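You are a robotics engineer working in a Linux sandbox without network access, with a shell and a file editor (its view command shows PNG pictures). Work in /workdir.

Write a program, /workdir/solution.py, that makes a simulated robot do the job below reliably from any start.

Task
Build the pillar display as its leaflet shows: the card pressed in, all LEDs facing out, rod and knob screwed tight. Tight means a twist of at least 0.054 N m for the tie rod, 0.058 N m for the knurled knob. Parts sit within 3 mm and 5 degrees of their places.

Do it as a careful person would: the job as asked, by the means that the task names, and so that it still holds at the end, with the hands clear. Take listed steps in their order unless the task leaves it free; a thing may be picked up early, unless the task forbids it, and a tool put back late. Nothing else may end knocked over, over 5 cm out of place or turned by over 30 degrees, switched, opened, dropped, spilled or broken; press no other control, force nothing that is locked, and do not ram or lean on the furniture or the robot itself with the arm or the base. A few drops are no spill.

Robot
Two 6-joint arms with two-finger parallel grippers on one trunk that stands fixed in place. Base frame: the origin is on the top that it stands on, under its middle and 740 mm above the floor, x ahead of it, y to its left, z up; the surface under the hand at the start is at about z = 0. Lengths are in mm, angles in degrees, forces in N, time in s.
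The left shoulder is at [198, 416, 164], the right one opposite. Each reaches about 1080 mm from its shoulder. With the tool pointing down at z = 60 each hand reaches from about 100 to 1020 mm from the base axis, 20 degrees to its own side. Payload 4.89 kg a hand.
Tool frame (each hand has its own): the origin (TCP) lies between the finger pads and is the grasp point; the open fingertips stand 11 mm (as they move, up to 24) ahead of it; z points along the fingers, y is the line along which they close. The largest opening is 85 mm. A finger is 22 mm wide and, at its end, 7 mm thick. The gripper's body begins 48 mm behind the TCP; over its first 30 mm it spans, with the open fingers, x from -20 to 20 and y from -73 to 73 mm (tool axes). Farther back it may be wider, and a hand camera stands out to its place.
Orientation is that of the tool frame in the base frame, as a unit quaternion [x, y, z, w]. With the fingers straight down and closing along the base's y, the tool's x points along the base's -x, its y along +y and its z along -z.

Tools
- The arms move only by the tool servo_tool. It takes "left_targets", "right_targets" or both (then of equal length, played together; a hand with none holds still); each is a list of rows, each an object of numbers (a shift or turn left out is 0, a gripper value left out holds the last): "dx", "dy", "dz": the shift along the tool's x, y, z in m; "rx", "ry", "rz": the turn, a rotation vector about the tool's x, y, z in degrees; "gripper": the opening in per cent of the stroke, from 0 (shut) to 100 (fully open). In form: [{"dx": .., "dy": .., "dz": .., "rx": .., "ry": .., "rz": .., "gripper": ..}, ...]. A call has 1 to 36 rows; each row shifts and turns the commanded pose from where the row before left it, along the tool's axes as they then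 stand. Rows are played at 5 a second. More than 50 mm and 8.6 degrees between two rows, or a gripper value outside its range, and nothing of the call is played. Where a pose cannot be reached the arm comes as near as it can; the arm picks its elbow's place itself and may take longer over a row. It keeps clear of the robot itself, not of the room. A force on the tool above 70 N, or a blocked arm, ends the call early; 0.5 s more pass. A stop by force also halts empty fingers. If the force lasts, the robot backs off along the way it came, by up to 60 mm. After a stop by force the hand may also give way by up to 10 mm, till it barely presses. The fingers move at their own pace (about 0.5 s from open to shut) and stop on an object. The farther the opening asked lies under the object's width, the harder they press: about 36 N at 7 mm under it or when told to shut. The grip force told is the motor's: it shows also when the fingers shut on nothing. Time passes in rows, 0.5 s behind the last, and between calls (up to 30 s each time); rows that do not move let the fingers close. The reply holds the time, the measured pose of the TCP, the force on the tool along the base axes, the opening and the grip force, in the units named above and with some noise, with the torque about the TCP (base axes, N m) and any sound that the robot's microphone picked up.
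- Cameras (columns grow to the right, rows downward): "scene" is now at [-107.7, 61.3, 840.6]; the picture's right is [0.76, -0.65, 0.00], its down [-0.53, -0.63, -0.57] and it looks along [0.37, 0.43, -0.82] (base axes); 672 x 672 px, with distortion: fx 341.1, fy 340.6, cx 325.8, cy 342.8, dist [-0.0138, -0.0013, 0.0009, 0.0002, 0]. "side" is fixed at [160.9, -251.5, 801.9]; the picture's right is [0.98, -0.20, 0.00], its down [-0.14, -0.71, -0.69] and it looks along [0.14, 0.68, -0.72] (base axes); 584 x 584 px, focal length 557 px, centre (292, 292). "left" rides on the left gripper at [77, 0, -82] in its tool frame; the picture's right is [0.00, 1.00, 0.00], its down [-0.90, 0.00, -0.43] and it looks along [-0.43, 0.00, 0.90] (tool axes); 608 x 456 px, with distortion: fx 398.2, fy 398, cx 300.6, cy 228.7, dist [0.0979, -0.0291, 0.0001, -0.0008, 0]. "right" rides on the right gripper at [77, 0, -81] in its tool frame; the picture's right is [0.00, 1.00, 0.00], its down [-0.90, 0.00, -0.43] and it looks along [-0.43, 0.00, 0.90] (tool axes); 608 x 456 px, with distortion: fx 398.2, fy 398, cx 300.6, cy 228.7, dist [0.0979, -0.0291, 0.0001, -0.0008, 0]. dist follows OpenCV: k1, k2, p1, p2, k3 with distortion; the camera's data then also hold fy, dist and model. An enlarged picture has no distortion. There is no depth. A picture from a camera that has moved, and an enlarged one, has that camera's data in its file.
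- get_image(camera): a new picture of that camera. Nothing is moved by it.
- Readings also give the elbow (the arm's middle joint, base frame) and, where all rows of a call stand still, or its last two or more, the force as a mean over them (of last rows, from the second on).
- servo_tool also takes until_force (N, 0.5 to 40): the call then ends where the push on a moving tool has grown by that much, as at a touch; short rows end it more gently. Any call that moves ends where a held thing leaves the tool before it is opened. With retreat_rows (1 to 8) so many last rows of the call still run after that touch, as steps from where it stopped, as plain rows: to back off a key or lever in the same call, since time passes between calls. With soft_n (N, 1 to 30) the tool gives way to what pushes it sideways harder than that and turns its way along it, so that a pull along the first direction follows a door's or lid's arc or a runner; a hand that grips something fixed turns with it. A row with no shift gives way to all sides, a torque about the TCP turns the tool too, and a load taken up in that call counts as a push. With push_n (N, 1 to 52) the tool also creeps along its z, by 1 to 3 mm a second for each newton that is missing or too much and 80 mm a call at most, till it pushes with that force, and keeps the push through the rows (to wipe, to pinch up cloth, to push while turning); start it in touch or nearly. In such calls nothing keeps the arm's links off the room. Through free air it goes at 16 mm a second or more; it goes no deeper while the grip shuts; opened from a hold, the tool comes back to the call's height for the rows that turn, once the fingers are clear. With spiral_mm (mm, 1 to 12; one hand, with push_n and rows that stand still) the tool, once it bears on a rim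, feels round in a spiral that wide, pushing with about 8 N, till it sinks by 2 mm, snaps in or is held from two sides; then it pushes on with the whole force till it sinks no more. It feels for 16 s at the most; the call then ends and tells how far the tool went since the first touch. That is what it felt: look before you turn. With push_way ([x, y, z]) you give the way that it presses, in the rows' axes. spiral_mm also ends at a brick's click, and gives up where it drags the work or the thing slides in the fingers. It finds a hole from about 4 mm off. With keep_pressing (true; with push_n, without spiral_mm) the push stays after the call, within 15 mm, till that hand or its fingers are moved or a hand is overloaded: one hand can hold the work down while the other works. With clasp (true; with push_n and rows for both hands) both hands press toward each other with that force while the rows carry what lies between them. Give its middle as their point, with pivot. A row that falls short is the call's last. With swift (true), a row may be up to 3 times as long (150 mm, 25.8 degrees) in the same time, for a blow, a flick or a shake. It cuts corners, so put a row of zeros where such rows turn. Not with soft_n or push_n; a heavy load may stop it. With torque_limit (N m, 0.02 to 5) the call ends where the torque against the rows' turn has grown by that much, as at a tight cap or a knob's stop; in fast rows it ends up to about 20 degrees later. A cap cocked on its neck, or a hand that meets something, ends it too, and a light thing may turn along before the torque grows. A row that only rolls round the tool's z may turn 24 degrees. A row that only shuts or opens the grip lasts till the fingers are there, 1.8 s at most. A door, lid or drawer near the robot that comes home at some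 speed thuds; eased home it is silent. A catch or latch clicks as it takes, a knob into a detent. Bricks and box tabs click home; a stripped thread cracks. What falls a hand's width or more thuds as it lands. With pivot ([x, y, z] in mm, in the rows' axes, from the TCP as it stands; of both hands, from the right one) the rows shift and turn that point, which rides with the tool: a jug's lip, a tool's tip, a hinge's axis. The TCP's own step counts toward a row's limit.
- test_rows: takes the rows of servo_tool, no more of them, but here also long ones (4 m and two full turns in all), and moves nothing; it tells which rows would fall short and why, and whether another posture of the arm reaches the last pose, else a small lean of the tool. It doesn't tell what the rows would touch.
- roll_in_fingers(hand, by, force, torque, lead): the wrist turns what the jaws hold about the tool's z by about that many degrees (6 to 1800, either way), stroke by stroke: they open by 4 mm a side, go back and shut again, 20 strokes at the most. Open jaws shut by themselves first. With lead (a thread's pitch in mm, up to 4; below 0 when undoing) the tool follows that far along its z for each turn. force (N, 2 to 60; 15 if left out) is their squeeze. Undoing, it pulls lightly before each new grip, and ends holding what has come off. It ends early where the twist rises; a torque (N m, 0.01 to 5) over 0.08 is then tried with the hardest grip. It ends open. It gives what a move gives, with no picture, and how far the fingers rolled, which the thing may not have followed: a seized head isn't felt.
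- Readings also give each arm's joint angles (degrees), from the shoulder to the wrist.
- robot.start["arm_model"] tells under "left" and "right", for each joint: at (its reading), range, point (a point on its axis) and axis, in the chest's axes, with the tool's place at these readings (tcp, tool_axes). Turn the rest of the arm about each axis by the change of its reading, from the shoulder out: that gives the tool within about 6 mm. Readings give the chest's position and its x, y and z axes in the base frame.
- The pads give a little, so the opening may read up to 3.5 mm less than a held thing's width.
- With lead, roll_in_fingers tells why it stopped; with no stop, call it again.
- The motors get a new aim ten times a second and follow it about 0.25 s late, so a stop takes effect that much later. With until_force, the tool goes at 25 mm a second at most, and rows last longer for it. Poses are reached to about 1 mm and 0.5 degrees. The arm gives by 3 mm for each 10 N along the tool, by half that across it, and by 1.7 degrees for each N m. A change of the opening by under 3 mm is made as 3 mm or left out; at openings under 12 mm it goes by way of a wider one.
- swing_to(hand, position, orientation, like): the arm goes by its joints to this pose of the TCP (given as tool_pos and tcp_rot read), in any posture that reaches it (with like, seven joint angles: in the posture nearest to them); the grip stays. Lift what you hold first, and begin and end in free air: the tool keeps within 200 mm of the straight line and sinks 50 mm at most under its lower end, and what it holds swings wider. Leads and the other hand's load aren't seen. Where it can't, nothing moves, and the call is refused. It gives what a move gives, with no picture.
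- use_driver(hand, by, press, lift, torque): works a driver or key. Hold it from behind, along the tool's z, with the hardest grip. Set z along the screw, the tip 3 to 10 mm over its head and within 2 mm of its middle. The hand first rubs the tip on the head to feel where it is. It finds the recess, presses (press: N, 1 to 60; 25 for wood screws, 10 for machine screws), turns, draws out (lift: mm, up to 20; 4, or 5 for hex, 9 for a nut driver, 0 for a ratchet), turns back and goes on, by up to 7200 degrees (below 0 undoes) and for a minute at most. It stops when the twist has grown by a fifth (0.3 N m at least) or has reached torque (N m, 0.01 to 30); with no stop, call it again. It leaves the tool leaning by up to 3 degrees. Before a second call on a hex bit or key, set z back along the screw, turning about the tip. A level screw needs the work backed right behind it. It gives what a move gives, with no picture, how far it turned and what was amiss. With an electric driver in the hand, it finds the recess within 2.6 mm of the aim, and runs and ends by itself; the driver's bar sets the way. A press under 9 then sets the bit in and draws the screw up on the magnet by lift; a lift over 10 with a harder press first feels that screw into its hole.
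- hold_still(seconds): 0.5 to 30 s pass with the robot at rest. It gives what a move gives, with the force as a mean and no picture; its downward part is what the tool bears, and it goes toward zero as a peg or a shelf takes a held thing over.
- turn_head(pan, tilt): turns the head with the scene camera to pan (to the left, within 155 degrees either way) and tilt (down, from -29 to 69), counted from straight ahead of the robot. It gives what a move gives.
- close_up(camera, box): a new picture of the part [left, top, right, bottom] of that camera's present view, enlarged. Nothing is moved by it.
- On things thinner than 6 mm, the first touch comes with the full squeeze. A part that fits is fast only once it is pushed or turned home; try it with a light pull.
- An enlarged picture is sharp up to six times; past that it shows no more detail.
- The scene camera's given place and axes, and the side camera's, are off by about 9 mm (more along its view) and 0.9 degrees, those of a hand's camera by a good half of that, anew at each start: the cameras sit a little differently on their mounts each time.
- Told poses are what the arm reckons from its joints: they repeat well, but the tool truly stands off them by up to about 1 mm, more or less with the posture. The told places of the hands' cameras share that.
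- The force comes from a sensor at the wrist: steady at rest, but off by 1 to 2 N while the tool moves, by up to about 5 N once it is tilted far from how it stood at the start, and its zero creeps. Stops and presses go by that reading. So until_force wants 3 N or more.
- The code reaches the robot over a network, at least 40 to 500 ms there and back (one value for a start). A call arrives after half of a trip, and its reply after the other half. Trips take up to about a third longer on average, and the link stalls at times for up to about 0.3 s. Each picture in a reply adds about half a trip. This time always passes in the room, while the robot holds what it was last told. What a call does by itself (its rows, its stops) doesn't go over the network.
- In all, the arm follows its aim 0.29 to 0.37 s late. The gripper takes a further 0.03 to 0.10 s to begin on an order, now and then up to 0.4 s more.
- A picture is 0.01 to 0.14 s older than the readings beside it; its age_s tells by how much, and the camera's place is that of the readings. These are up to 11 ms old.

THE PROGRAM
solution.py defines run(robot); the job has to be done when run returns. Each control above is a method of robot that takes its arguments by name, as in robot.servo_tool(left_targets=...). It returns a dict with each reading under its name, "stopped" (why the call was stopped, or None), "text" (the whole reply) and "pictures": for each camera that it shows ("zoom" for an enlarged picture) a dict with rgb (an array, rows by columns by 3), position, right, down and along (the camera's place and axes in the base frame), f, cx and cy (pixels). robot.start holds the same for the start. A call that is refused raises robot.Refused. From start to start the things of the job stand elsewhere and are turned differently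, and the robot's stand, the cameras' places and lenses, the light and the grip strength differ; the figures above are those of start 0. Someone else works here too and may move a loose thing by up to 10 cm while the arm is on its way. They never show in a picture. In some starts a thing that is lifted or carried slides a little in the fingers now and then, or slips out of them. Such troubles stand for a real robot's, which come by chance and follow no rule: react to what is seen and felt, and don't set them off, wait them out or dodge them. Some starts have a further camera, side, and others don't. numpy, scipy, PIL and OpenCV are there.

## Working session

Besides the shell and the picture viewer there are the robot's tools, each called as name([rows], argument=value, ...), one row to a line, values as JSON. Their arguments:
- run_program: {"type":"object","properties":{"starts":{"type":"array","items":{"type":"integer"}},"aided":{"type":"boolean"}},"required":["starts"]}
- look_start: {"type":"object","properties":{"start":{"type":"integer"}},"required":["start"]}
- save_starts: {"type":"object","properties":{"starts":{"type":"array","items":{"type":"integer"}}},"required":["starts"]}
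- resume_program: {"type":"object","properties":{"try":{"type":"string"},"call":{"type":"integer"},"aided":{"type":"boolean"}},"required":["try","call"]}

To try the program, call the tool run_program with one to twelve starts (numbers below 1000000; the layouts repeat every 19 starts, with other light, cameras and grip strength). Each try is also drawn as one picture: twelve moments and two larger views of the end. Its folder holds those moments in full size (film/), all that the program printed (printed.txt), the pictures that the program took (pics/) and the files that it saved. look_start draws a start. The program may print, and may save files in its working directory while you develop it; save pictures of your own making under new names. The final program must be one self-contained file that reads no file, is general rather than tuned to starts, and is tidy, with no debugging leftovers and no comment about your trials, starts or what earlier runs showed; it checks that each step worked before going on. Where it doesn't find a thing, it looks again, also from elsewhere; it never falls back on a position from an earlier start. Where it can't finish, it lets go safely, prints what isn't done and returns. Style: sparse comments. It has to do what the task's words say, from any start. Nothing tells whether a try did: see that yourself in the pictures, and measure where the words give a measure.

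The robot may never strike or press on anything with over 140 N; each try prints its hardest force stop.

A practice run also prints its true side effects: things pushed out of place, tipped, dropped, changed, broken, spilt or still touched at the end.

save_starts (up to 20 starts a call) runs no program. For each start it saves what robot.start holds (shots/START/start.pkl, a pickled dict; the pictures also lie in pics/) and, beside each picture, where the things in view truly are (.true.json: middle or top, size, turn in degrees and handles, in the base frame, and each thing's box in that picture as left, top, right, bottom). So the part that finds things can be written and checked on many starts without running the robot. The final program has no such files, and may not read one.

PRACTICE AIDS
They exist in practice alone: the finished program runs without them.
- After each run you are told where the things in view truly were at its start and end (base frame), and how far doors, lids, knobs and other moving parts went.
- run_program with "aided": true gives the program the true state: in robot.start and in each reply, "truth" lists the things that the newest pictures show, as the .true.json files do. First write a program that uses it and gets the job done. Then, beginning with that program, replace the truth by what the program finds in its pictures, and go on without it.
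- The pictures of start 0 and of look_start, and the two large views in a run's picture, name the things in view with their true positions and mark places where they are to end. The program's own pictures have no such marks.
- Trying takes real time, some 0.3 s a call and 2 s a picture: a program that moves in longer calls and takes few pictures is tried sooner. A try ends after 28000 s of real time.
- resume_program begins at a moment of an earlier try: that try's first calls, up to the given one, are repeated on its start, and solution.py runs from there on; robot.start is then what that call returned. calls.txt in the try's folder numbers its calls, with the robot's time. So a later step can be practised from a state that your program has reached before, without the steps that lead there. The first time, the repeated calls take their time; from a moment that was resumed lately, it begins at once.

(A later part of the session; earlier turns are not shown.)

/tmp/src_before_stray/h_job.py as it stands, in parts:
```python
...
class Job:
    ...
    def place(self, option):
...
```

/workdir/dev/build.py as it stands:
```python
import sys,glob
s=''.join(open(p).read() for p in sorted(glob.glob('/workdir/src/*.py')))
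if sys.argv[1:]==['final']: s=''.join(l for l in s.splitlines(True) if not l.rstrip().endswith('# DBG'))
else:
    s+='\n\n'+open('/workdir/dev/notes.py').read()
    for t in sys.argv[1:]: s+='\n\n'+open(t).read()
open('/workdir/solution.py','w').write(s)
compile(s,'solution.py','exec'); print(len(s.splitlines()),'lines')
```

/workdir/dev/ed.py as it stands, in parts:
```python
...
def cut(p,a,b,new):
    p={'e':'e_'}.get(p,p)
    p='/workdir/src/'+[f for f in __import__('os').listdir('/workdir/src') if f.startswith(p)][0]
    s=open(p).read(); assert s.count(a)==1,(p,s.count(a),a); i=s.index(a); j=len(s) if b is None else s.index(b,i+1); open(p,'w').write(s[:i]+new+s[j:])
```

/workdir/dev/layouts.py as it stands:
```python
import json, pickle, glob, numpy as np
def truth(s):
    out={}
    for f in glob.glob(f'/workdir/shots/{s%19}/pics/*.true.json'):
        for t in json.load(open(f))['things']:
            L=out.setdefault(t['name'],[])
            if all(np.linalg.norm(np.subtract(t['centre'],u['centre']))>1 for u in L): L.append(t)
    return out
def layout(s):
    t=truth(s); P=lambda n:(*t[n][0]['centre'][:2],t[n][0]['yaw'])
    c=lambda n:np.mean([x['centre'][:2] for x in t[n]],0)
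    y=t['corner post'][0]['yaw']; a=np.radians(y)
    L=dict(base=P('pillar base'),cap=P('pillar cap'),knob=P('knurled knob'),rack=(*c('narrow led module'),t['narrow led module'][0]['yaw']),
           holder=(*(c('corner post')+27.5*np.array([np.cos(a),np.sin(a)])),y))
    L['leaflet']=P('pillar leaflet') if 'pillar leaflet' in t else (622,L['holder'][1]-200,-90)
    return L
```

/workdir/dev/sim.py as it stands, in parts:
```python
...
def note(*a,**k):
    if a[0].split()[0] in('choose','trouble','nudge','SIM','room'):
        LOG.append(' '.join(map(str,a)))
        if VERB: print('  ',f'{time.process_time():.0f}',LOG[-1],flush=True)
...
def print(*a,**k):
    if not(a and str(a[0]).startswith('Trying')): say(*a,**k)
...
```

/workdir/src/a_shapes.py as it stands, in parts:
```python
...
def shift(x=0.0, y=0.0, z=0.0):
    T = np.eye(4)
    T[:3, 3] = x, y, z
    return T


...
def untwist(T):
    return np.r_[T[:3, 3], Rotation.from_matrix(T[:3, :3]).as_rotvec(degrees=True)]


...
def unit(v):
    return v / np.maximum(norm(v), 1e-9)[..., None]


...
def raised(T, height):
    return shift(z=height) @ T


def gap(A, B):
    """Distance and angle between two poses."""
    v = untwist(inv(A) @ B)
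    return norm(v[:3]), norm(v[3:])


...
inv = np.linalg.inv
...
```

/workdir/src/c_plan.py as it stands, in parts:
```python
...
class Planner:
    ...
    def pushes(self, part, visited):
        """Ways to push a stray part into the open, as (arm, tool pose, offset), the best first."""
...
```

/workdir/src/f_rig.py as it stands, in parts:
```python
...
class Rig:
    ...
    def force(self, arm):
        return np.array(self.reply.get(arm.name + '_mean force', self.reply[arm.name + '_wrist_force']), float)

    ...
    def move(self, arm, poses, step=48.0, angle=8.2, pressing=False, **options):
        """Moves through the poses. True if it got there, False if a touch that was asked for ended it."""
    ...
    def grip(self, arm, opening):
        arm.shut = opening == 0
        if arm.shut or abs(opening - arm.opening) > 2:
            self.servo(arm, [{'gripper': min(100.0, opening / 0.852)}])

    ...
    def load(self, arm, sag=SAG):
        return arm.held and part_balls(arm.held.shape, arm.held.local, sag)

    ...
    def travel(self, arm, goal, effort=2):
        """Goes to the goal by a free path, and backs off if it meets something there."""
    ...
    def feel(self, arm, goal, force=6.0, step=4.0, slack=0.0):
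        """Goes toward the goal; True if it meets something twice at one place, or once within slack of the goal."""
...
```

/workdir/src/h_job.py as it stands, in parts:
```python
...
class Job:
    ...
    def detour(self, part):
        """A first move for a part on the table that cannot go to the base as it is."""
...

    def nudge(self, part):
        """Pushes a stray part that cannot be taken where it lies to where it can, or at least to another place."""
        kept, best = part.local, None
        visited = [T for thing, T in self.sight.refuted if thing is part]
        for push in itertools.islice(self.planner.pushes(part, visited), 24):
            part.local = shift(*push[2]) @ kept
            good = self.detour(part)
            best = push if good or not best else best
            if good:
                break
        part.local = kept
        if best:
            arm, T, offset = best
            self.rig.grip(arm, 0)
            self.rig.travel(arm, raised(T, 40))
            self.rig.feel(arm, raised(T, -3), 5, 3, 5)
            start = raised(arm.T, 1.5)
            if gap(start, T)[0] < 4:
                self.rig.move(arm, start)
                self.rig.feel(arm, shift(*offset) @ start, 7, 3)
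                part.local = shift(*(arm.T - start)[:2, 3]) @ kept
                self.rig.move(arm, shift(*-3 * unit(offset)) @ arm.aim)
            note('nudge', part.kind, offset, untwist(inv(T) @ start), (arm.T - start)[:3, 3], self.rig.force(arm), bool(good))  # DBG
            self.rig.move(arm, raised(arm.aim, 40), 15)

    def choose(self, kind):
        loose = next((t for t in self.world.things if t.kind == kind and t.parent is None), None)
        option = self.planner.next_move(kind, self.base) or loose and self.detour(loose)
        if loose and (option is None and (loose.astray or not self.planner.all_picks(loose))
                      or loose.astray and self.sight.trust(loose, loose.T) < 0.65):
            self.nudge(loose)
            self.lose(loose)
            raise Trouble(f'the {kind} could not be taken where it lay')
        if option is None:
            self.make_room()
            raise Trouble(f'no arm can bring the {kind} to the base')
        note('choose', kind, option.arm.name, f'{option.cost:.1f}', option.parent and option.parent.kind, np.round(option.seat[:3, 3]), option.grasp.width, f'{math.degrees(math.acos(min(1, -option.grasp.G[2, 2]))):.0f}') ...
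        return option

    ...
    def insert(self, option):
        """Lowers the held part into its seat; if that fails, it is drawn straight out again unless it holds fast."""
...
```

```bash
cd /workdir; awk '$1>590 && $1<620' runs/049_start78/trace.txt | cut -c1-260; grep leaflet runs/049_start78/log.txt; ls runs/049_start78/film | head -20; cat dev/draw.py | head -60; cat dev/replay.py; cat /tmp/t8.py
```

```text
590.6 r 12 {} [ 518.1 -199.3  158.1] 25.2 [-0.4, -0.7, 0.9]   {"right joints allow a turn about the tool's z of": [170.0, -170.0]}
602.8 r 1 {} [ 518.1 -199.2  158. ] 0.0 [-0.6, -0.6, 1.4]   {"right joints allow a turn about the tool's z of": [170.0, -170.0]}
610.8 r 36 {} [ 524.7 -147.5   68.3] 0.0 [-2.8, 0.7, 1.1]   {"right joints allow a turn about the tool's z of": [310.0, -30.0]}
614.0 r 17 {'until_force': 5} [ 524.3 -146.9   38.5] 0.0 [-2.4, 1.0, 0.8] stopped in row 13 (right hand): the force on the tool changed by as much as was asked; the commanded pose now   {"right joints allow a turn about the tool's z of": [310.0, -30.0], 'stopp
615.2 r 7 {'until_force': 5} [ 524.2 -147.2   38.1] 0.0 [-2.8, 1.5, 1.0] stopped in row 3 (right hand): the force on the tool changed by as much as was asked; the commanded pose now l  {"right joints allow a turn about the tool's z of": [310.0, -30.0], 'stoppe
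616.9 r 5 {} [ 524.4 -147.3   78. ] 0.0 [-2.1, 1.0, 0.8]   {"right joints allow a turn about the tool's z of": [310.0, -30.0]}
618.0 r 1 {} [ 524.4 -147.3   78. ] 8.1 [-1.9, 1.2, 0.6]   {"right joints allow a turn about the tool's z of": [310.0, -30.0]}
490 leaflet [637. -56. -90.]
526 leaflet [637. -56. -90.]
00_411s.png
01_466s.png
02_582s.png
03_687s.png
04_821s.png
05_1027s.png
06_1213s.png
07_1504s.png
08_1760s.png
09_2060s.png
10_2580s.png
11_2982s.png
import sim; from sim import *
def panel(w,ax,extra=(),size=620,span=1500,centre=(300,0,350),paths=()):
    im=np.full((size,size,3),255,np.uint8); s=size/span; c=np.array(centre)
    P={'top':lambda p:np.stack([-(p[...,1]-c[1]),-(p[...,0]-c[0])],-1),'side':lambda p:np.stack([p[...,0]-c[0],-(p[...,2]-c[2])],-1),'back':lambda p:np.stack([-(p[...,1]-c[1]),-(p[...,2]-c[2])],-1)}[ax]
    px=lambda p:np.clip(P(np.asarray(p,float))*s+size/2,-5000,5000).astype(np.int32)
    def solid(T,boxes,col):
        for b in boxes: cv2.polylines(im,[cv2.convexHull(px(apply(T,lattice(*b.T))))],True,col,1)
    def balls(B,col):
        for b in B: cv2.circle(im,tuple(px(b[:3]).tolist()),max(int(b[3]*s),1),col,1)
    for T,b in w.fixed[:4]: solid(T,b,(170,170,170))
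    for t in w.things: solid(t.T,t.shape.boxes,(0,0,255) if t.astray or isinstance(t.parent,Arm) else (0,0,0))
    balls(MAST,(150,150,150))
    for a,T,col in [(a,a.T,c_) for a,c_ in zip(w.arms,((200,100,0),(0,140,0)))]+[(a,T,(200,0,200)) for a,T in extra]:
        balls(a.links(T[None])[1][0],col); balls(carried(T[None],hand_balls(a.opening))[0][-8:],col); balls(a.column,col); solid(T,finger_boxes(a.opening),col)
    for p in paths: cv2.polylines(im,[px(np.array(p)[:,:3,3])],False,(0,160,255),2)
    return im
def show(w,extra=(),**k): cv2.imwrite('/tmp/a.png',np.hstack([panel(w,ax,extra,**k) for ax in('top','side','back')]))
def why(w,arm,T,opening=None,ignore=(),load=None):
    opening=arm.opening if opening is None else opening; T=np.array(T).reshape(-1,4,4); room,links=arm.links(T); whole=np.concatenate([links,arm.body(T,opening)],1); columns=np.concatenate([a.column for a in w.arms])
    shoulder=0.6*links[:,1:2]+0.4*links[:,2:3]+(0,0,0,10); upper=np.concatenate([links[:,:10]-(0,0,0,6),shoulder],1)
    hand=hand_balls(opening) if load is None else np.concatenate([hand_balls(opening),load]); hand=carried(T,hand)
    return dict(joints=room.round(),self=ball_gaps(whole[:,22:],upper).round(),columns=ball_gaps(whole[:,13:],columns).round(),mast=ball_gaps(whole[:,3:],MAST).round(),links=w.ball_room(links,ignore).round(),hand=w.ball_room(hand,ignore,20.0).round())
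"""The sim's stand-in robot in the world of a logged picture."""
import sys,re; sys.path.insert(0,'/workdir/dev')
from draw import *
def replay(run,n,t):
    d=pickle.load(open(glob.glob(f'/workdir/runs/{run}/dbg/{n:03d}_*.pkl')[0],'rb')); robot=Robot(int(run.split('start')[1])%19); job=Job(robot); rig,w,sight=job.rig,job.world,job.sight
    E=[eval(l) for l in open(f'/workdir/runs/{run}/errs.txt')]; TR=[l for l in open(f'/workdir/runs/{run}/trace.txt') if float(l.split()[0])<=t]
    for a in w.arms:
        l=[l for l in TR if l.split()[1]==a.name[0]][-1]; m=re.search(r'\[([^\]]*)\] (\S+)',l); pos=np.array(m.group(1).split(),float)
        c=min((np.array(e[-1]) for e in E if e[0]==a.name),key=lambda c:norm(a.pose(c)[:3,3]-pos)); a.T=a.pose(c); a.T[:3,3]=pos; a.aim=robot.T[a.name]=a.T; a.opening=robot.op[a.name]=float(m.group(2)); a.calibrated=True
    th=[Thing(k,T) for k,T,p in d['things']]
    for x,(k,T,p) in zip(th,d['things']):
        if p=='arm':
            tool=d['told']@inv(MOUNT); a=min(w.arms,key=lambda a:norm(a.T[:3,3]-tool[:3,3])); x.parent=a; x.local=inv(tool)@T; a.held=x; a.shut=True
        elif p is not None: x.attach(th[p],T)
    w.things=th; sight.kit={x.kind:x for x in th if x.kind in TOPS}; job.base,job.rack=sight.kit['base'],sight.kit['rack']; sight.sought={}; sight.ends=d['ends']
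    l=[l for l in open(f'/workdir/runs/{run}/log.txt') if ' leaflet [' in l][-1]; x,y,a=map(float,re.search(r'\[(.*)\]',l).group(1).split()); w.fence(flat(x,y,a+90)@shift(-97),d['ends'])
    rig.picture=lambda arm,*a,**k:rig.view(arm,arm.T); sight.fit=lambda v,t,*a:Fit(v,t.T); sight.pinpoint=lambda *a:0; sight.in_hand=lambda *a:0
    mv=rig.move
    def move(arm,poses,*a,**k): r=mv(arm,poses,*a,**k); say('   move',arm.name,len(np.reshape(poses,(-1,4,4))),arm.config(arm.T)*D,f'{time.process_time():.1f}'); return r
    rig.move=move
    return job
import sys; sys.path.insert(0,'/workdir/dev')
from replay import *
import sim
job=replay('045_start78',18,411); w=job.world
card=Thing('card',twist(np.array([503.39,-171.55,3.5,0.86,126.89,126.89]))); card.views=[1]; card.home=(job.sight.kit['holder'],shift(55,32,4))
w.things=[t for t in w.things if t.kind!='card']+[card]
t0=time.process_time()
for k,(arm,T,o) in enumerate(job.planner.pushes(card,[])):
    say(k,arm.name,T[:3,3],T[:3,2]*100,T[:3,1]*100,o,f'{time.process_time()-t0:.1f}')
    if k==0: first=(arm,T)
    if k>12: break
first[0].opening=0
show(w,[first],span=500,centre=(480,-120,150))
```

View /workdir/runs/049_start78/film.png

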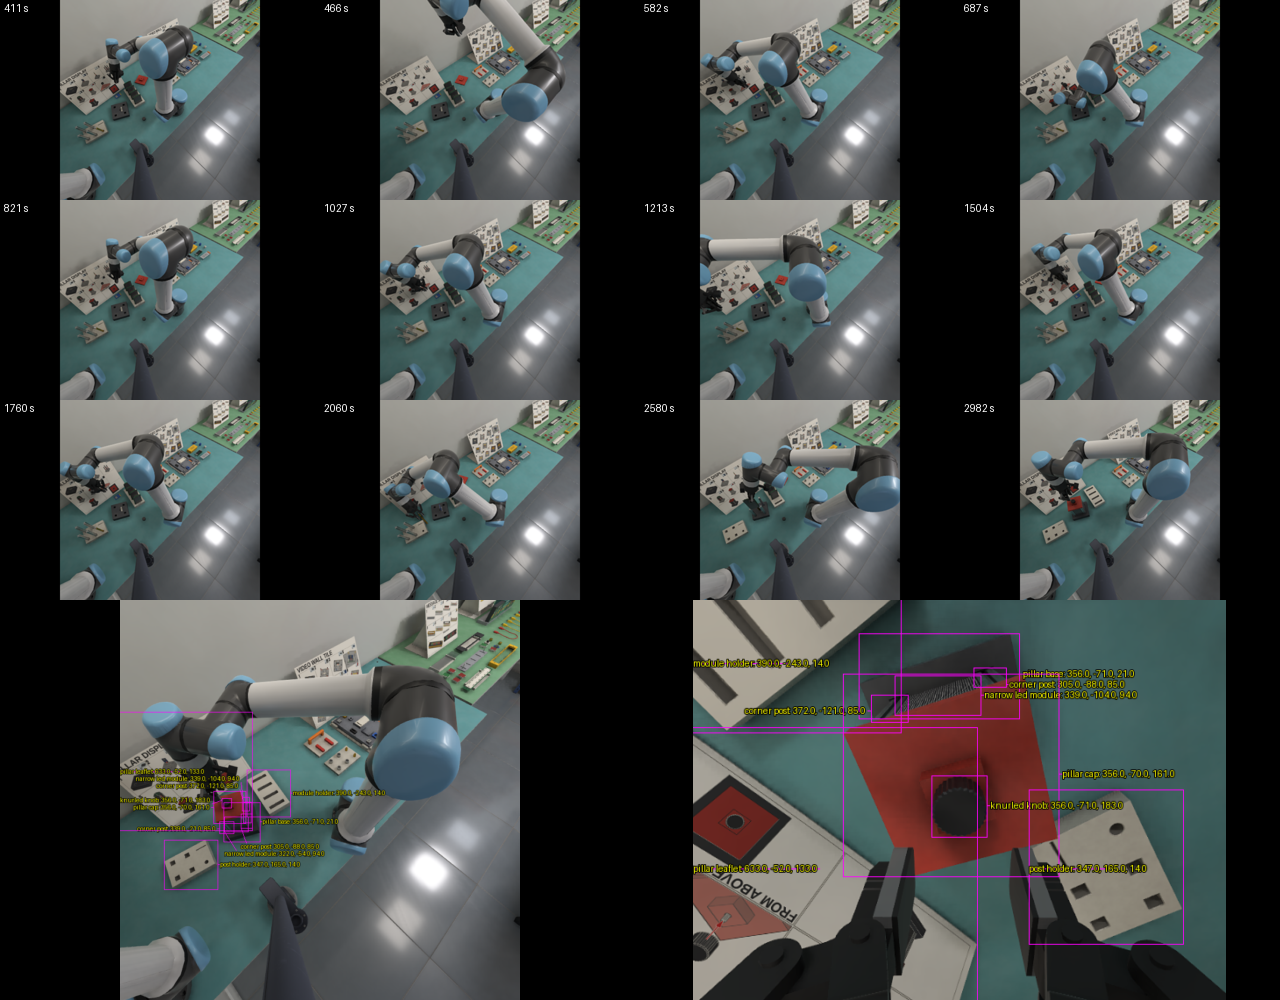

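```bash
cd /workdir; grep -n "def find_leaflet" -A42 src/e_find.py; grep -n "def fence" -B2 -A22 src/b_arm.py; grep -n "LEAFLET" src/*.py; ls runs/044_start100; for r in runs/04[2345]_*; do echo $r $(grep " leaflet \[" $r/log.txt | tail -1); done
```

```text
169:def find_leaflet(views, things, region):
170-    """The middle of the leaflet's front edge, with x pointing to its back; None if it is not seen."""
171-    plan, mat, light = bare_mat(views, region)
172-    for thing in things:
173-        mat[box_distances(plan.points, thing.T, thing.shape.boxes) < 8] = 1
174-    paper, yaws, scores = (0.4 + 0.6 * light) * (1 - mat), range(-16, 17, 2), []
175-    for yaw in yaws:
176-        def mean(image, x, y, hx, hy):
177-            offset = apply(turn(z=yaw), (x, y, 0))[:2] / plan.cell
178-            return cv2.warpAffine(plan.mean(image, hx, hy, yaw, -200, 0), np.c_[np.eye(2), -offset], image.shape[::-1])
179-        scores.append(mean(paper, 20, 0, 20, 210) + mean(paper, 80, 0, 40, 210) + mean(mat, -15, 0, 15, 210)
180-                      + 0.25 * (mean(mat, 15, 230, 15, 20) + mean(mat, 15, -230, 15, 20)))
181-    score, T = next(plan.peaks(scores, yaws, 1, 0))
182-    return T if score > 1.8 else None
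169-        return self.arms[arm is self.arms[0]]
170-
171:    def fence(self, leaflet, ends):
172-        """Takes in the walls, the leaflet and whatever stands beyond the kit on either side."""
173-        ys = [t.T[1, 3] for t in self.things] + [leaflet[1, 3]]
174-        spans = [(-228, 228), (-3000, min(ys) - leaflet[1, 3] - 260), (max(ys) - leaflet[1, 3] + 260, 3000)]
175-        self.fixed = [(leaflet @ turn(y=35), np.array([[(0, a, -10), (60, b, 40)], [(-14, a, 40), (60, b, 345)]]))
176-                      for a, b in spans]
177-        self.fixed += [(leaflet, np.array([[(120, a, 0), (200, b, 170)]], float)) for a, b in spans[:1]]
178-        self.fixed += [(np.eye(4), np.array([b], float)) for b in (
179-            [(150, -3000, 0), (3000, min(ys) - 200, 75)], [(150, max(ys) + 200, 0), (3000, 3000, 75)])]
180-        self.fixed += walls(ends)
181-
182-    def on(self, parent, kind=None):
183-        return [t for t in self.things if t.parent is parent and kind in (None, t.kind)]
184-
185-    def solids(self, ignore=()):
186-        loose = [t for t in self.things if not isinstance(t.parent, Arm) and t not in ignore]
187-        return [t.solid for t in loose] + self.fixed
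188-
189-    def ball_room(self, balls, ignore=(), cap=40.0):
190-        room = np.minimum((balls[..., 2] - balls[..., 3]).min(-1) + 1, cap)
191-        for T, boxes in self.solids(ignore):
192-            corners = apply(T, lattice(*zip(boxes[:, 0].min(0), boxes[:, 1].max(0))))
193-            reach = balls[..., 3:] + cap
calls.txt
dbg
errs.txt
film
film.png
log.txt
pics
printed.txt
solution.py
trace.txt
runs/042_start71 91 leaflet [476. 21. -96.]
runs/042_start78 97 leaflet [637. -58. -90.]
runs/042_start80 108 leaflet [572. 148. -88.]
runs/042_start96 87 leaflet [572. 101. -86.]
runs/042_start98 88 leaflet [612. 151. -90.]
runs/043_start58 139 leaflet [562. 99. -86.]
runs/043_start68 136 leaflet [572. 577. -90.]
runs/043_start71 114 leaflet [476. 25. -96.]
runs/043_start78 147 leaflet [637. -56. -90.]
runs/043_start79 124 leaflet [612. 150. -90.]
runs/043_start80 145 leaflet [572. 152. -88.]
runs/044_start100 142 leaflet [622. -40. -92.]
runs/044_start101 146 leaflet [617. 467. -88.]
runs/044_start102 138 leaflet [627. -75. -90.]
runs/044_start103 123 leaflet [607. 680. -90.]
runs/044_start104 127 leaflet [627. 142. -90.]
runs/045_start58 124 leaflet [562. 99. -86.]
runs/045_start68 122 leaflet [572. 577. -90.]
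runs/045_start71 111 leaflet [476. 25. -96.]
runs/045_start78 112 leaflet [637. -56. -90.]
runs/045_start79 112 leaflet [612. 150. -90.]
```

```bash
cd /workdir; python3 - <<'E'
import json,glob
for s in range(19):
    fs=glob.glob(f'shots/{s}/pics/*.true.json')+glob.glob(f'shots/{s}/*.true.json')
    out=None
    for f in fs:
        d=json.load(open(f)); t=d['things'] if isinstance(d,dict) else d
        for x in t:
            if x['name']=='pillar leaflet': out=x
    print(s,{k:v for k,v in (out or {}).items() if k not in('box','name')})
E
```

```text
0 {}
1 {'centre': [562.0, 93.0, 133.0], 'size': [420.0, 193.0, 265.0], 'yaw': -87.0, 'tilt': 0, 'foot_top_z': [0.0, 265.0]}
2 {'centre': [627.0, -54.0, 133.0], 'size': [420.0, 193.0, 265.0], 'yaw': -90.0, 'tilt': 0, 'foot_top_z': [0.0, 265.0]}
3 {'centre': [611.0, 151.0, 133.0], 'size': [420.0, 193.0, 265.0], 'yaw': -89.0, 'tilt': 0, 'foot_top_z': [0.0, 265.0]}
4 {'centre': [570.0, 154.0, 133.0], 'size': [420.0, 193.0, 265.0], 'yaw': -88.0, 'tilt': 0, 'foot_top_z': [0.0, 265.0]}
5 {'centre': [620.0, -38.0, 133.0], 'size': [420.0, 193.0, 265.0], 'yaw': -92.0, 'tilt': 0, 'foot_top_z': [0.0, 265.0]}
6 {'centre': [618.0, 461.0, 133.0], 'size': [420.0, 193.0, 265.0], 'yaw': -88.0, 'tilt': 0, 'foot_top_z': [0.0, 265.0]}
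7 {'centre': [620.0, -73.0, 133.0], 'size': [420.0, 193.0, 265.0], 'yaw': -90.0, 'tilt': 0, 'foot_top_z': [0.0, 265.0]}
8 {}
9 {'centre': [624.0, 140.0, 133.0], 'size': [420.0, 193.0, 265.0], 'yaw': -90.0, 'tilt': 0, 'foot_top_z': [0.0, 265.0]}
10 {}
11 {'centre': [575.0, 575.0, 133.0], 'size': [420.0, 193.0, 265.0], 'yaw': -90.0, 'tilt': 0, 'foot_top_z': [0.0, 265.0]}
12 {'centre': [625.0, 555.0, 133.0], 'size': [420.0, 193.0, 265.0], 'yaw': -90.0, 'tilt': 0, 'foot_top_z': [0.0, 265.0]}
13 {'centre': [622.0, 137.0, 133.0], 'size': [420.0, 193.0, 265.0], 'yaw': -91.0, 'tilt': 0, 'foot_top_z': [0.0, 265.0]}
14 {'centre': [475.0, 24.0, 133.0], 'size': [420.0, 193.0, 265.0], 'yaw': -97.0, 'tilt': 0, 'foot_top_z': [0.0, 265.0]}
15 {}
16 {'centre': [536.0, 0.0, 133.0], 'size': [420.0, 193.0, 265.0], 'yaw': -89.0, 'tilt': 0, 'foot_top_z': [0.0, 265.0]}
17 {'centre': [624.0, 140.0, 133.0], 'size': [420.0, 193.0, 265.0], 'yaw': -90.0, 'tilt': 0, 'foot_top_z': [0.0, 265.0]}
18 {'centre': [624.0, 490.0, 133.0], 'size': [420.0, 193.0, 265.0], 'yaw': -90.0, 'tilt': 0, 'foot_top_z': [0.0, 265.0]}
```

```bash
cd /workdir; cat dev/ed.py; python3 - <<'E'
import sys; sys.path.insert(0,'dev')
from ed import *
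cut('h','    def nudge(self, part):','    def choose(self, kind):','''    def nudge(self, part):
        """Pushes a stray part that cannot be taken where it lies to where it can, or at least to another place."""
        kept, others = part.local, []
        visited = [T for thing, T in self.sight.refuted if thing is part]
        for arm, T, offset in itertools.islice(self.planner.pushes(part, visited), 24):
            part.local = shift(*offset) @ kept
            good, part.local = self.detour(part), kept
            if not good:
                others.append((arm, T, offset))
            elif self.push(part, arm, T, offset):
                return True
        return any(self.push(part, *way) for way in others[:3])

    def push(self, part, arm, T, offset):
        """Sets the shut fingers down behind a part and pushes it; False if they came down on something."""
        self.rig.grip(arm, 0)
        self.rig.travel(arm, raised(T, 40))
        self.rig.feel(arm, raised(T, -3), 5, 3, 5)
        start = raised(arm.T, 1.5)
        down = gap(start, T)[0] < 3
        if down:
            self.rig.move(arm, start)
            self.rig.feel(arm, shift(*offset) @ start, 7, 3)
            part.local = shift(*(arm.T - start)[:2, 3]) @ part.local
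            self.rig.move(arm, shift(*-3 * unit(offset)) @ arm.aim)
        note('nudge', part.kind, offset, untwist(inv(T) @ start), (arm.T - start)[:3, 3], self.rig.force(arm))  # DBG
        self.rig.move(arm, raised(arm.aim, 40), 15)
        return down

''')
E
python3 dev/build.py; grep -n "nudge" dev/sim.py | head; sed -n 1,200p dev/sim.py | cut -c1-240
```

```text
def sub(p,a,b):
    p={'e':'e_'}.get(p,p)
    p='/workdir/src/'+[f for f in __import__('os').listdir('/workdir/src') if f.startswith(p)][0]
    s=open(p).read(); assert s.count(a)==1,(p,s.count(a),a); open(p,'w').write(s.replace(a,b))
def cut(p,a,b,new):
    p={'e':'e_'}.get(p,p)
    p='/workdir/src/'+[f for f in __import__('os').listdir('/workdir/src') if f.startswith(p)][0]
    s=open(p).read(); assert s.count(a)==1,(p,s.count(a),a); i=s.index(a); j=len(s) if b is None else s.index(b,i+1); open(p,'w').write(s[:i]+new+s[j:])
2826 lines
9:    if a[0].split()[0] in('choose','trouble','nudge','SIM','room'):
58:    close_on,nudge,lose,insert,move,feel=job.close_on,job.nudge,job.lose,job.insert,rig.move,rig.feel
"""Kinematic stand-in: exact arms, oracle sight.  usage: sim.py first last [kind] [v]"""
import sys,glob,pickle,time,traceback,os; sys.path.insert(0,'/workdir/dev')
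from layouts import layout
exec(compile(''.join(open(p).read() for p in sorted(glob.glob('/workdir/src/*.py'))),'src','exec'))
np.set_printoptions(precision=0,suppress=True,linewidth=170); cv2.setNumThreads(1)
Spy=lambda r:r; trace=errs=truth=lambda *a,**k:None
LOG=[]; VERB='v' in sys.argv; D=np.array([57.3,1,1,57.3,57.3,57.3])
def note(*a,**k):
    if a[0].split()[0] in('choose','trouble','nudge','SIM','room'):
        LOG.append(' '.join(map(str,a)))
        if VERB: print('  ',f'{time.process_time():.0f}',LOG[-1],flush=True)
say=print
def print(*a,**k):
    if not(a and str(a[0]).startswith('Trying')): say(*a,**k)
class Robot:
    class Refused(Exception): pass
    def __init__(s,n):
        s.start=pickle.load(open(f'/workdir/shots/{n}/start.pkl','rb')); s.T={}; s.op={}; s.width=0; s.rows=0
        for h in('left','right'):
            s.T[h]=shift(*s.start[h+'_tool_pos']); s.T[h][:3,:3]=Rotation.from_quat(s.start[h+'_tcp_rot']).as_matrix(); s.op[h]=85
    def reply(s,stopped=None):
        r={'stopped':stopped,'time_s':0}
        for h,T in s.T.items(): r.update({h+'_tool_pos':T[:3,3],h+'_tcp_rot':Rotation.from_matrix(T[:3,:3]).as_quat(),h+'_gripper_width':s.op[h],h+'_wrist_force':[0,0,0]})
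        return r
    def servo_tool(s,left_targets=None,right_targets=None,**o):
        h='left' if left_targets else 'right'
        for r in left_targets or right_targets:
            s.rows+=1; s.T[h]=s.T[h]@twist(np.array([r.get(k,0) for k in('dx','dy','dz','rx','ry','rz')])*(1e3,1e3,1e3,1,1,1))
            if 'gripper' in r: s.op[h]=r['gripper']*0.852 or s.width
        return s.reply()
class Fit:
    def __init__(s,v,T): s.view,s.T,s.fits=v,T,np.ones(5)
    def support(s): return 1.0
    weaker_support=support
ROOM={0:((0,0),(30,5)),6:((15,-1),(0,0)),8:((59,12),(0,0)),10:((15,-1),(0,0)),11:((45,-6),(0,0)),12:((15,-1),(0,0)),15:((73,18),(23,19))}
def scenario(seed,kind=None):
    global bare_mat,candidates
    rng=np.random.default_rng(seed); n=int(rng.integers(19)); L=layout(n); robot=Robot(n); job=Job(robot); rig,w,sight,p=job.rig,job.world,job.sight,job.planner
    k=int(rng.choice([i for i,o in enumerate(ORDER) if kind in(None,o)],p=None)); kind=ORDER[k]
    for name,t in sight.kit.items(): sight.admit(t,flat(*L[name]))
    sight.sought={}; sight.unchecked=set(); lx,ly,lyaw=L['leaflet']; sight.ends=(lx+120,max(L['holder'][1]+320,700),-1200)
    leaf=flat(lx,ly,lyaw+90)@shift(-97); w.fence(leaf,sight.ends); sight.fence=lambda:0
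    r,b=ROOM.get(n,((0,0),(0,0))); job.rack.local=shift(*r)@job.rack.local; base=job.base; base.local=shift(*b)@base.local
    main=min(w.arms,key=lambda a:norm(a.foot-base.T[:3,3])); main.calibrated=True
    for _ in range(k):
        kk=job.todo.pop(0); o=p.next_move(kk,base) if kk=='module' else None
        t=o.part if o else [t for t in w.things if t.kind==kk and t.parent is not base][0]; t.attach(base,o.target if o else base.T@p.open_seats(t,base)[1][0])
    def bare_mat(views,region,cell=5):
        plan=Plan.__new__(Plan); xs,ys=(np.arange(a,b,cell) for a,b in region); plan.points=np.stack(np.broadcast_arrays(xs[None],ys[:,None],0.0),-1); P=plan.points
        mat=(P[...,0]>-40)&(P[...,0]<sight.ends[0])&(P[...,1]<sight.ends[1])&(box_distances(P,leaf,[np.array([(0,-215,-5),(200,215,5)])])>0)
        for a in w.arms: mat&=norm(P-a.foot)>85
        return plan,mat*1.0,None
    S=dict(true=None,dropped=False)
    sight.hunt=lambda *a:type("H",(),dict(candidates=lambda s,x:[(0.7,S["true"])]))()
    rig.picture=lambda arm,*a,**k:rig.view(arm,arm.T)
    sight.fit=lambda v,t,*a:Fit(v,t.T); sight.find_eye=lambda *a:True; sight.pinpoint=lambda *a:0; sight.in_hand=lambda *a:0; sight.follow=lambda *a:0
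    sight.seated=lambda *a:True; job.tighten=lambda o:True
    close_on,nudge,lose,insert,move,feel=job.close_on,job.nudge,job.lose,job.insert,rig.move,rig.feel
    def close2(o,h): robot.width=o.grasp.width; close_on(o,h); robot.width=0
    def lose2(part,**k):
        if part.kind==kind and S['dropped'] is True: 
            S['true']=part.T
            if part.kind not in('cap','knob') and abs(part.T[2,2])<0.8:
                T=laid_flat(part,part.T); P=apply(T,lattice(*np.linspace(*part.shape.bounds,7).T))
                if min(box_distances(P,A,b).min() for A,b in w.solids([part]))>-1: S['true']=T
        S["dropped"]=True; lose(part,**k)
    def feel2(arm,goal,force=6.0,step=4.0,slack=0.0):
        return feel(arm,goal,force,step,slack)
    def feel_in(o):
        if rng.random()<0.12: move(o.arm,raised(o.target@inv(o.part.local),o.stroke)); note('SIM jam'); raise (Slid if rng.random()<0.6 else Trouble)('jam')
        move(o.arm,o.target@inv(o.part.local))
    def fall(part):
        for _ in range(2000):
            xy=part.T[:2,3]+rng.normal(0,55,2); u=S.setdefault('u',rng.random()); rests=lying(part); T=flat(*xy,rng.uniform(0,360))@rests[rng.integers(len(rests))]; how='flat'
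            if kind=='cap' or kind=='knob' and u>0.3: T=flat(*xy,rng.uniform(0,360))@(end_for_end(part) if u>0.88 else np.eye(4)); how='up'
            elif u<0.3 and kind!='knob':
                T=flat(*xy,rng.uniform(0,360))@turn(x=rng.uniform(12,45))@turn(z=rng.choice([0,90,180,270]))@rests[rng.integers(len(rests))]; how='lean'
                T=raised(T,-apply(T,lattice(*part.shape.bounds.T))[:,2].min())
            P=apply(T,lattice(*np.linspace(*part.shape.bounds,7).T)); d=np.min([box_distances(P,A,b) for A,b in w.solids([part])],0)
            if d.min()>0 and min(norm(xy-a.foot[:2]) for a in w.arms)>130 and xy[0]>0 and (how!='lean' or d.min()<2 and P[d.argmin(),2]>P[:,2].mean()): break
        note('SIM drop',kind,how,xy,f'd{d.min():.0f}'); return T
    def move2(arm,poses,*a,**k):
        P=np.array(poses).reshape(-1,4,4)
        if not S['dropped'] and arm.held and len(P)>4 and norm(P[-1,:2,3]-arm.T[:2,3])>60:
            move(arm,P[:rng.integers(1,len(P)+1)],*a,**k); S['true']=fall(arm.held); S['dropped']=1; raise Dropped('sim')
        return move(arm,poses,*a,**k)
    job.close_on,job.lose,job.feel_in,rig.move,rig.feel=close2,lose2,feel_in,move2,feel2
    job.holds=lambda o:False; job.card_home=True
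    return job,n,k,kind
def play(seed,kind=None):
    LOG.clear(); t0=time.process_time(); job,n,k,kind=scenario(seed,kind); goal=max(len(job.todo)-2,0); out='ok'
    try:
        for _ in range(14):
            if len(job.todo)<=goal: break
            job.persist(job.step)
            if time.process_time()-t0>400: raise Trouble('too slow')
        else: out='FAIL loop'
    except Trouble as t: out=f'FAIL {t}'
    except Exception: out='CRASH '+traceback.format_exc()[-600:]
    T=[l[8:] for l in LOG if l.startswith('trouble') and 'sim' not in l and 'jam' not in l]
    say(seed,f'L{n} k{k}',*[l[9:] for l in LOG if l.startswith('SIM drop')],out,f'{time.process_time()-t0:.0f}s',f'steps {sum(l.startswith("choose") for l in LOG)}',{t:T.count(t) for t in T} or '',flush=True)
    return job
if __name__=='__main__':
    kind=next((a for a in sys.argv[3:] if a in ORDER),None)
    for seed in range(int(sys.argv[1]),int(sys.argv[2])): play(seed,kind)
```

```bash
cd /workdir; export OMP_NUM_THREADS=1 OPENBLAS_NUM_THREADS=1; (timeout 540 python3 dev/sim.py 0 30 > /tmp/s1.txt 2>&1 &); timeout 540 python3 dev/sim.py 100 130 card > /tmp/s2.txt 2>&1; cut -c1-200 /tmp/s1.txt /tmp/s2.txt
```

```text
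0 L16 k7 module flat [ 132. -157.] d6 ok 8s steps 4 
1 L8 k6 module flat [380. 571.] d21 ok 6s steps 4 
2 L15 k3 post flat [392. 828.] d75 ok 3s steps 3 
3 L15 k1 rod lean [359. 618.] d1 ok 9s steps 5 
4 L13 k11 knob up [324. 202.] d33 ok 4s steps 2 
5 L12 k9 module lean [452. 360.] d1 FAIL the fallen module was not found 42s steps 1 {'the module could not be taken where it lay': 10}
6 L8 k6 module flat [353. 555.] d2 ok 5s steps 4 
7 L17 k7 module flat [110. 127.] d13 ok 7s steps 4 
8 L13 k3 post flat [308. 248.] d13 ok 3s steps 3 
9 L8 k10 cap up [188. 778.] d8 ok 4s steps 3 
10 L14 k11 knob up [ 307. -239.] d47 ok 5s steps 2 
11 L2 k1 rod lean [426. -13.] d1 ok 8s steps 5 
12 L11 k3 post flat [418. 629.] d2 ok 9s steps 3 
13 L17 k10 cap up [320. 312.] d4 ok 12s steps 4 
14 L2 k9 module flat [ 464. -138.] d2 ok 8s steps 4 
15 L17 k8 module flat [329. 349.] d13 ok 6s steps 4 
16 L10 k6 module flat [228. 568.] d0 ok 9s steps 4 {'the module could not be taken where it lay': 1, 'spread 8.413140603564583 -4.832605285653516': 1}
17 L14 k10 cap up [ 193. -251.] d2 ok 9s steps 3 
18 L16 k4 post flat [335. 260.] d25 ok 4s steps 3 
19 L11 k5 post flat [205. 654.] d18 ok 7s steps 5 
20 L16 k3 post flat [209. 235.] d3 ok 5s steps 3 
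21 L5 k9 module flat [464. -61.] d1 ok 14s steps 5 
22 L14 k4 post flat [85. -4.] d34 ok 18s steps 3 {'the post could not be taken where it lay': 1}
23 L0 k8 module flat [176. 276.] d9 ok 8s steps 4 
24 L7 k3 post flat [ 451. -187.] d2 ok 6s steps 3 
25 L9 k1 rod lean [284.  72.] d1 ok 4s steps 4 
26 L16 k5 post flat [397.  -8.] d10 ok 5s steps 4 
27 L0 k8 module flat [448. 437.] d21 ok 5s steps 4 
28 L12 k10 cap up [545. 207.] d41 ok 5s steps 4 
29 L17 k0 card lean [281. 136.] d1 ok 6s steps 3 {'the card could not be taken where it lay': 1, 'spread 5.744965122822919 -9.519383185853485': 1}
100 L14 k0 card lean [300.  41.] d0 ok 3s steps 3 
101 L5 k0 card flat [467.   2.] d22 ok 6s steps 4 
102 L8 k0 card lean [302. 838.] d1 ok 4s steps 3 
103 L10 k0 card flat [283. 571.] d1 ok 14s steps 4 {'the card could not be taken where it lay': 1}
104 L13 k0 card lean [263.  12.] d2 ok 15s steps 3 {'the card could not be taken where it lay': 1}
105 L5 k0 card flat [451.  74.] d12 ok 8s steps 3 
106 L10 k0 card lean [281. 379.] d1 ok 14s steps 3 {'the card could not be taken where it lay': 2}
107 L2 k0 card flat [253. -58.] d2 ok 9s steps 4 {'the card could not be taken where it lay': 1, 'spread 8.517990370289985 -2.4522799726639506': 1}
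108 L0 k0 card flat [467. 494.] d20 ok 8s steps 4 
109 L10 k0 card flat [339. 571.] d1 ok 9s steps 4 
110 L11 k0 card flat [167. 655.] d66 ok 4s steps 3 
111 L9 k0 card flat [425. 247.] d24 ok 3s steps 3 
112 L3 k0 card lean [438. 225.] d1 ok 15s steps 4 {'the card could not be taken where it lay': 1}
113 L5 k0 card flat [280.  72.] d10 ok 7s steps 3 {'the card could not be taken where it lay': 1}
114 L3 k0 card flat [137. 160.] d6 ok 12s steps 3 
115 L11 k0 card flat [201. 539.] d13 ok 12s steps 4 {'the card could not be taken where it lay': 1}
116 L4 k0 card flat [363. 193.] d19 ok 8s steps 4 
117 L2 k0 card flat [487. -90.] d8 ok 8s steps 5 
118 L7 k0 card lean [484. -10.] d1 ok 17s steps 3 {'the card could not be taken where it lay': 1}
119 L8 k0 card lean [322. 580.] d1 ok 6s steps 4 
120 L6 k0 card flat [430. 392.] d6 ok 7s steps 4 
121 L5 k0 card flat [307.  37.] d11 ok 7s steps 3 
122 L16 k0 card lean [165. -27.] d1 ok 3s steps 3 
123 L0 k0 card lean [417. 460.] d1 ok 8s steps 5 {'spread 8.611069539718786 -1.0741281412537056': 1}
124 L16 k0 card flat [137. -67.] d9 ok 4s steps 4 
125 L8 k0 card lean [233. 748.] d2 ok 7s steps 3 {'the card could not be taken where it lay': 1}
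126 L5 k0 card lean [340.  60.] d0 ok 21s steps 4 {'the card could not be taken where it lay': 1}
127 L9 k0 card flat [438. 247.] d26 ok 3s steps 3 
128 L13 k0 card flat [318. 194.] d21 ok 5s steps 3 
129 L10 k0 card flat [396. 603.] d9 ok 8s steps 4 
```

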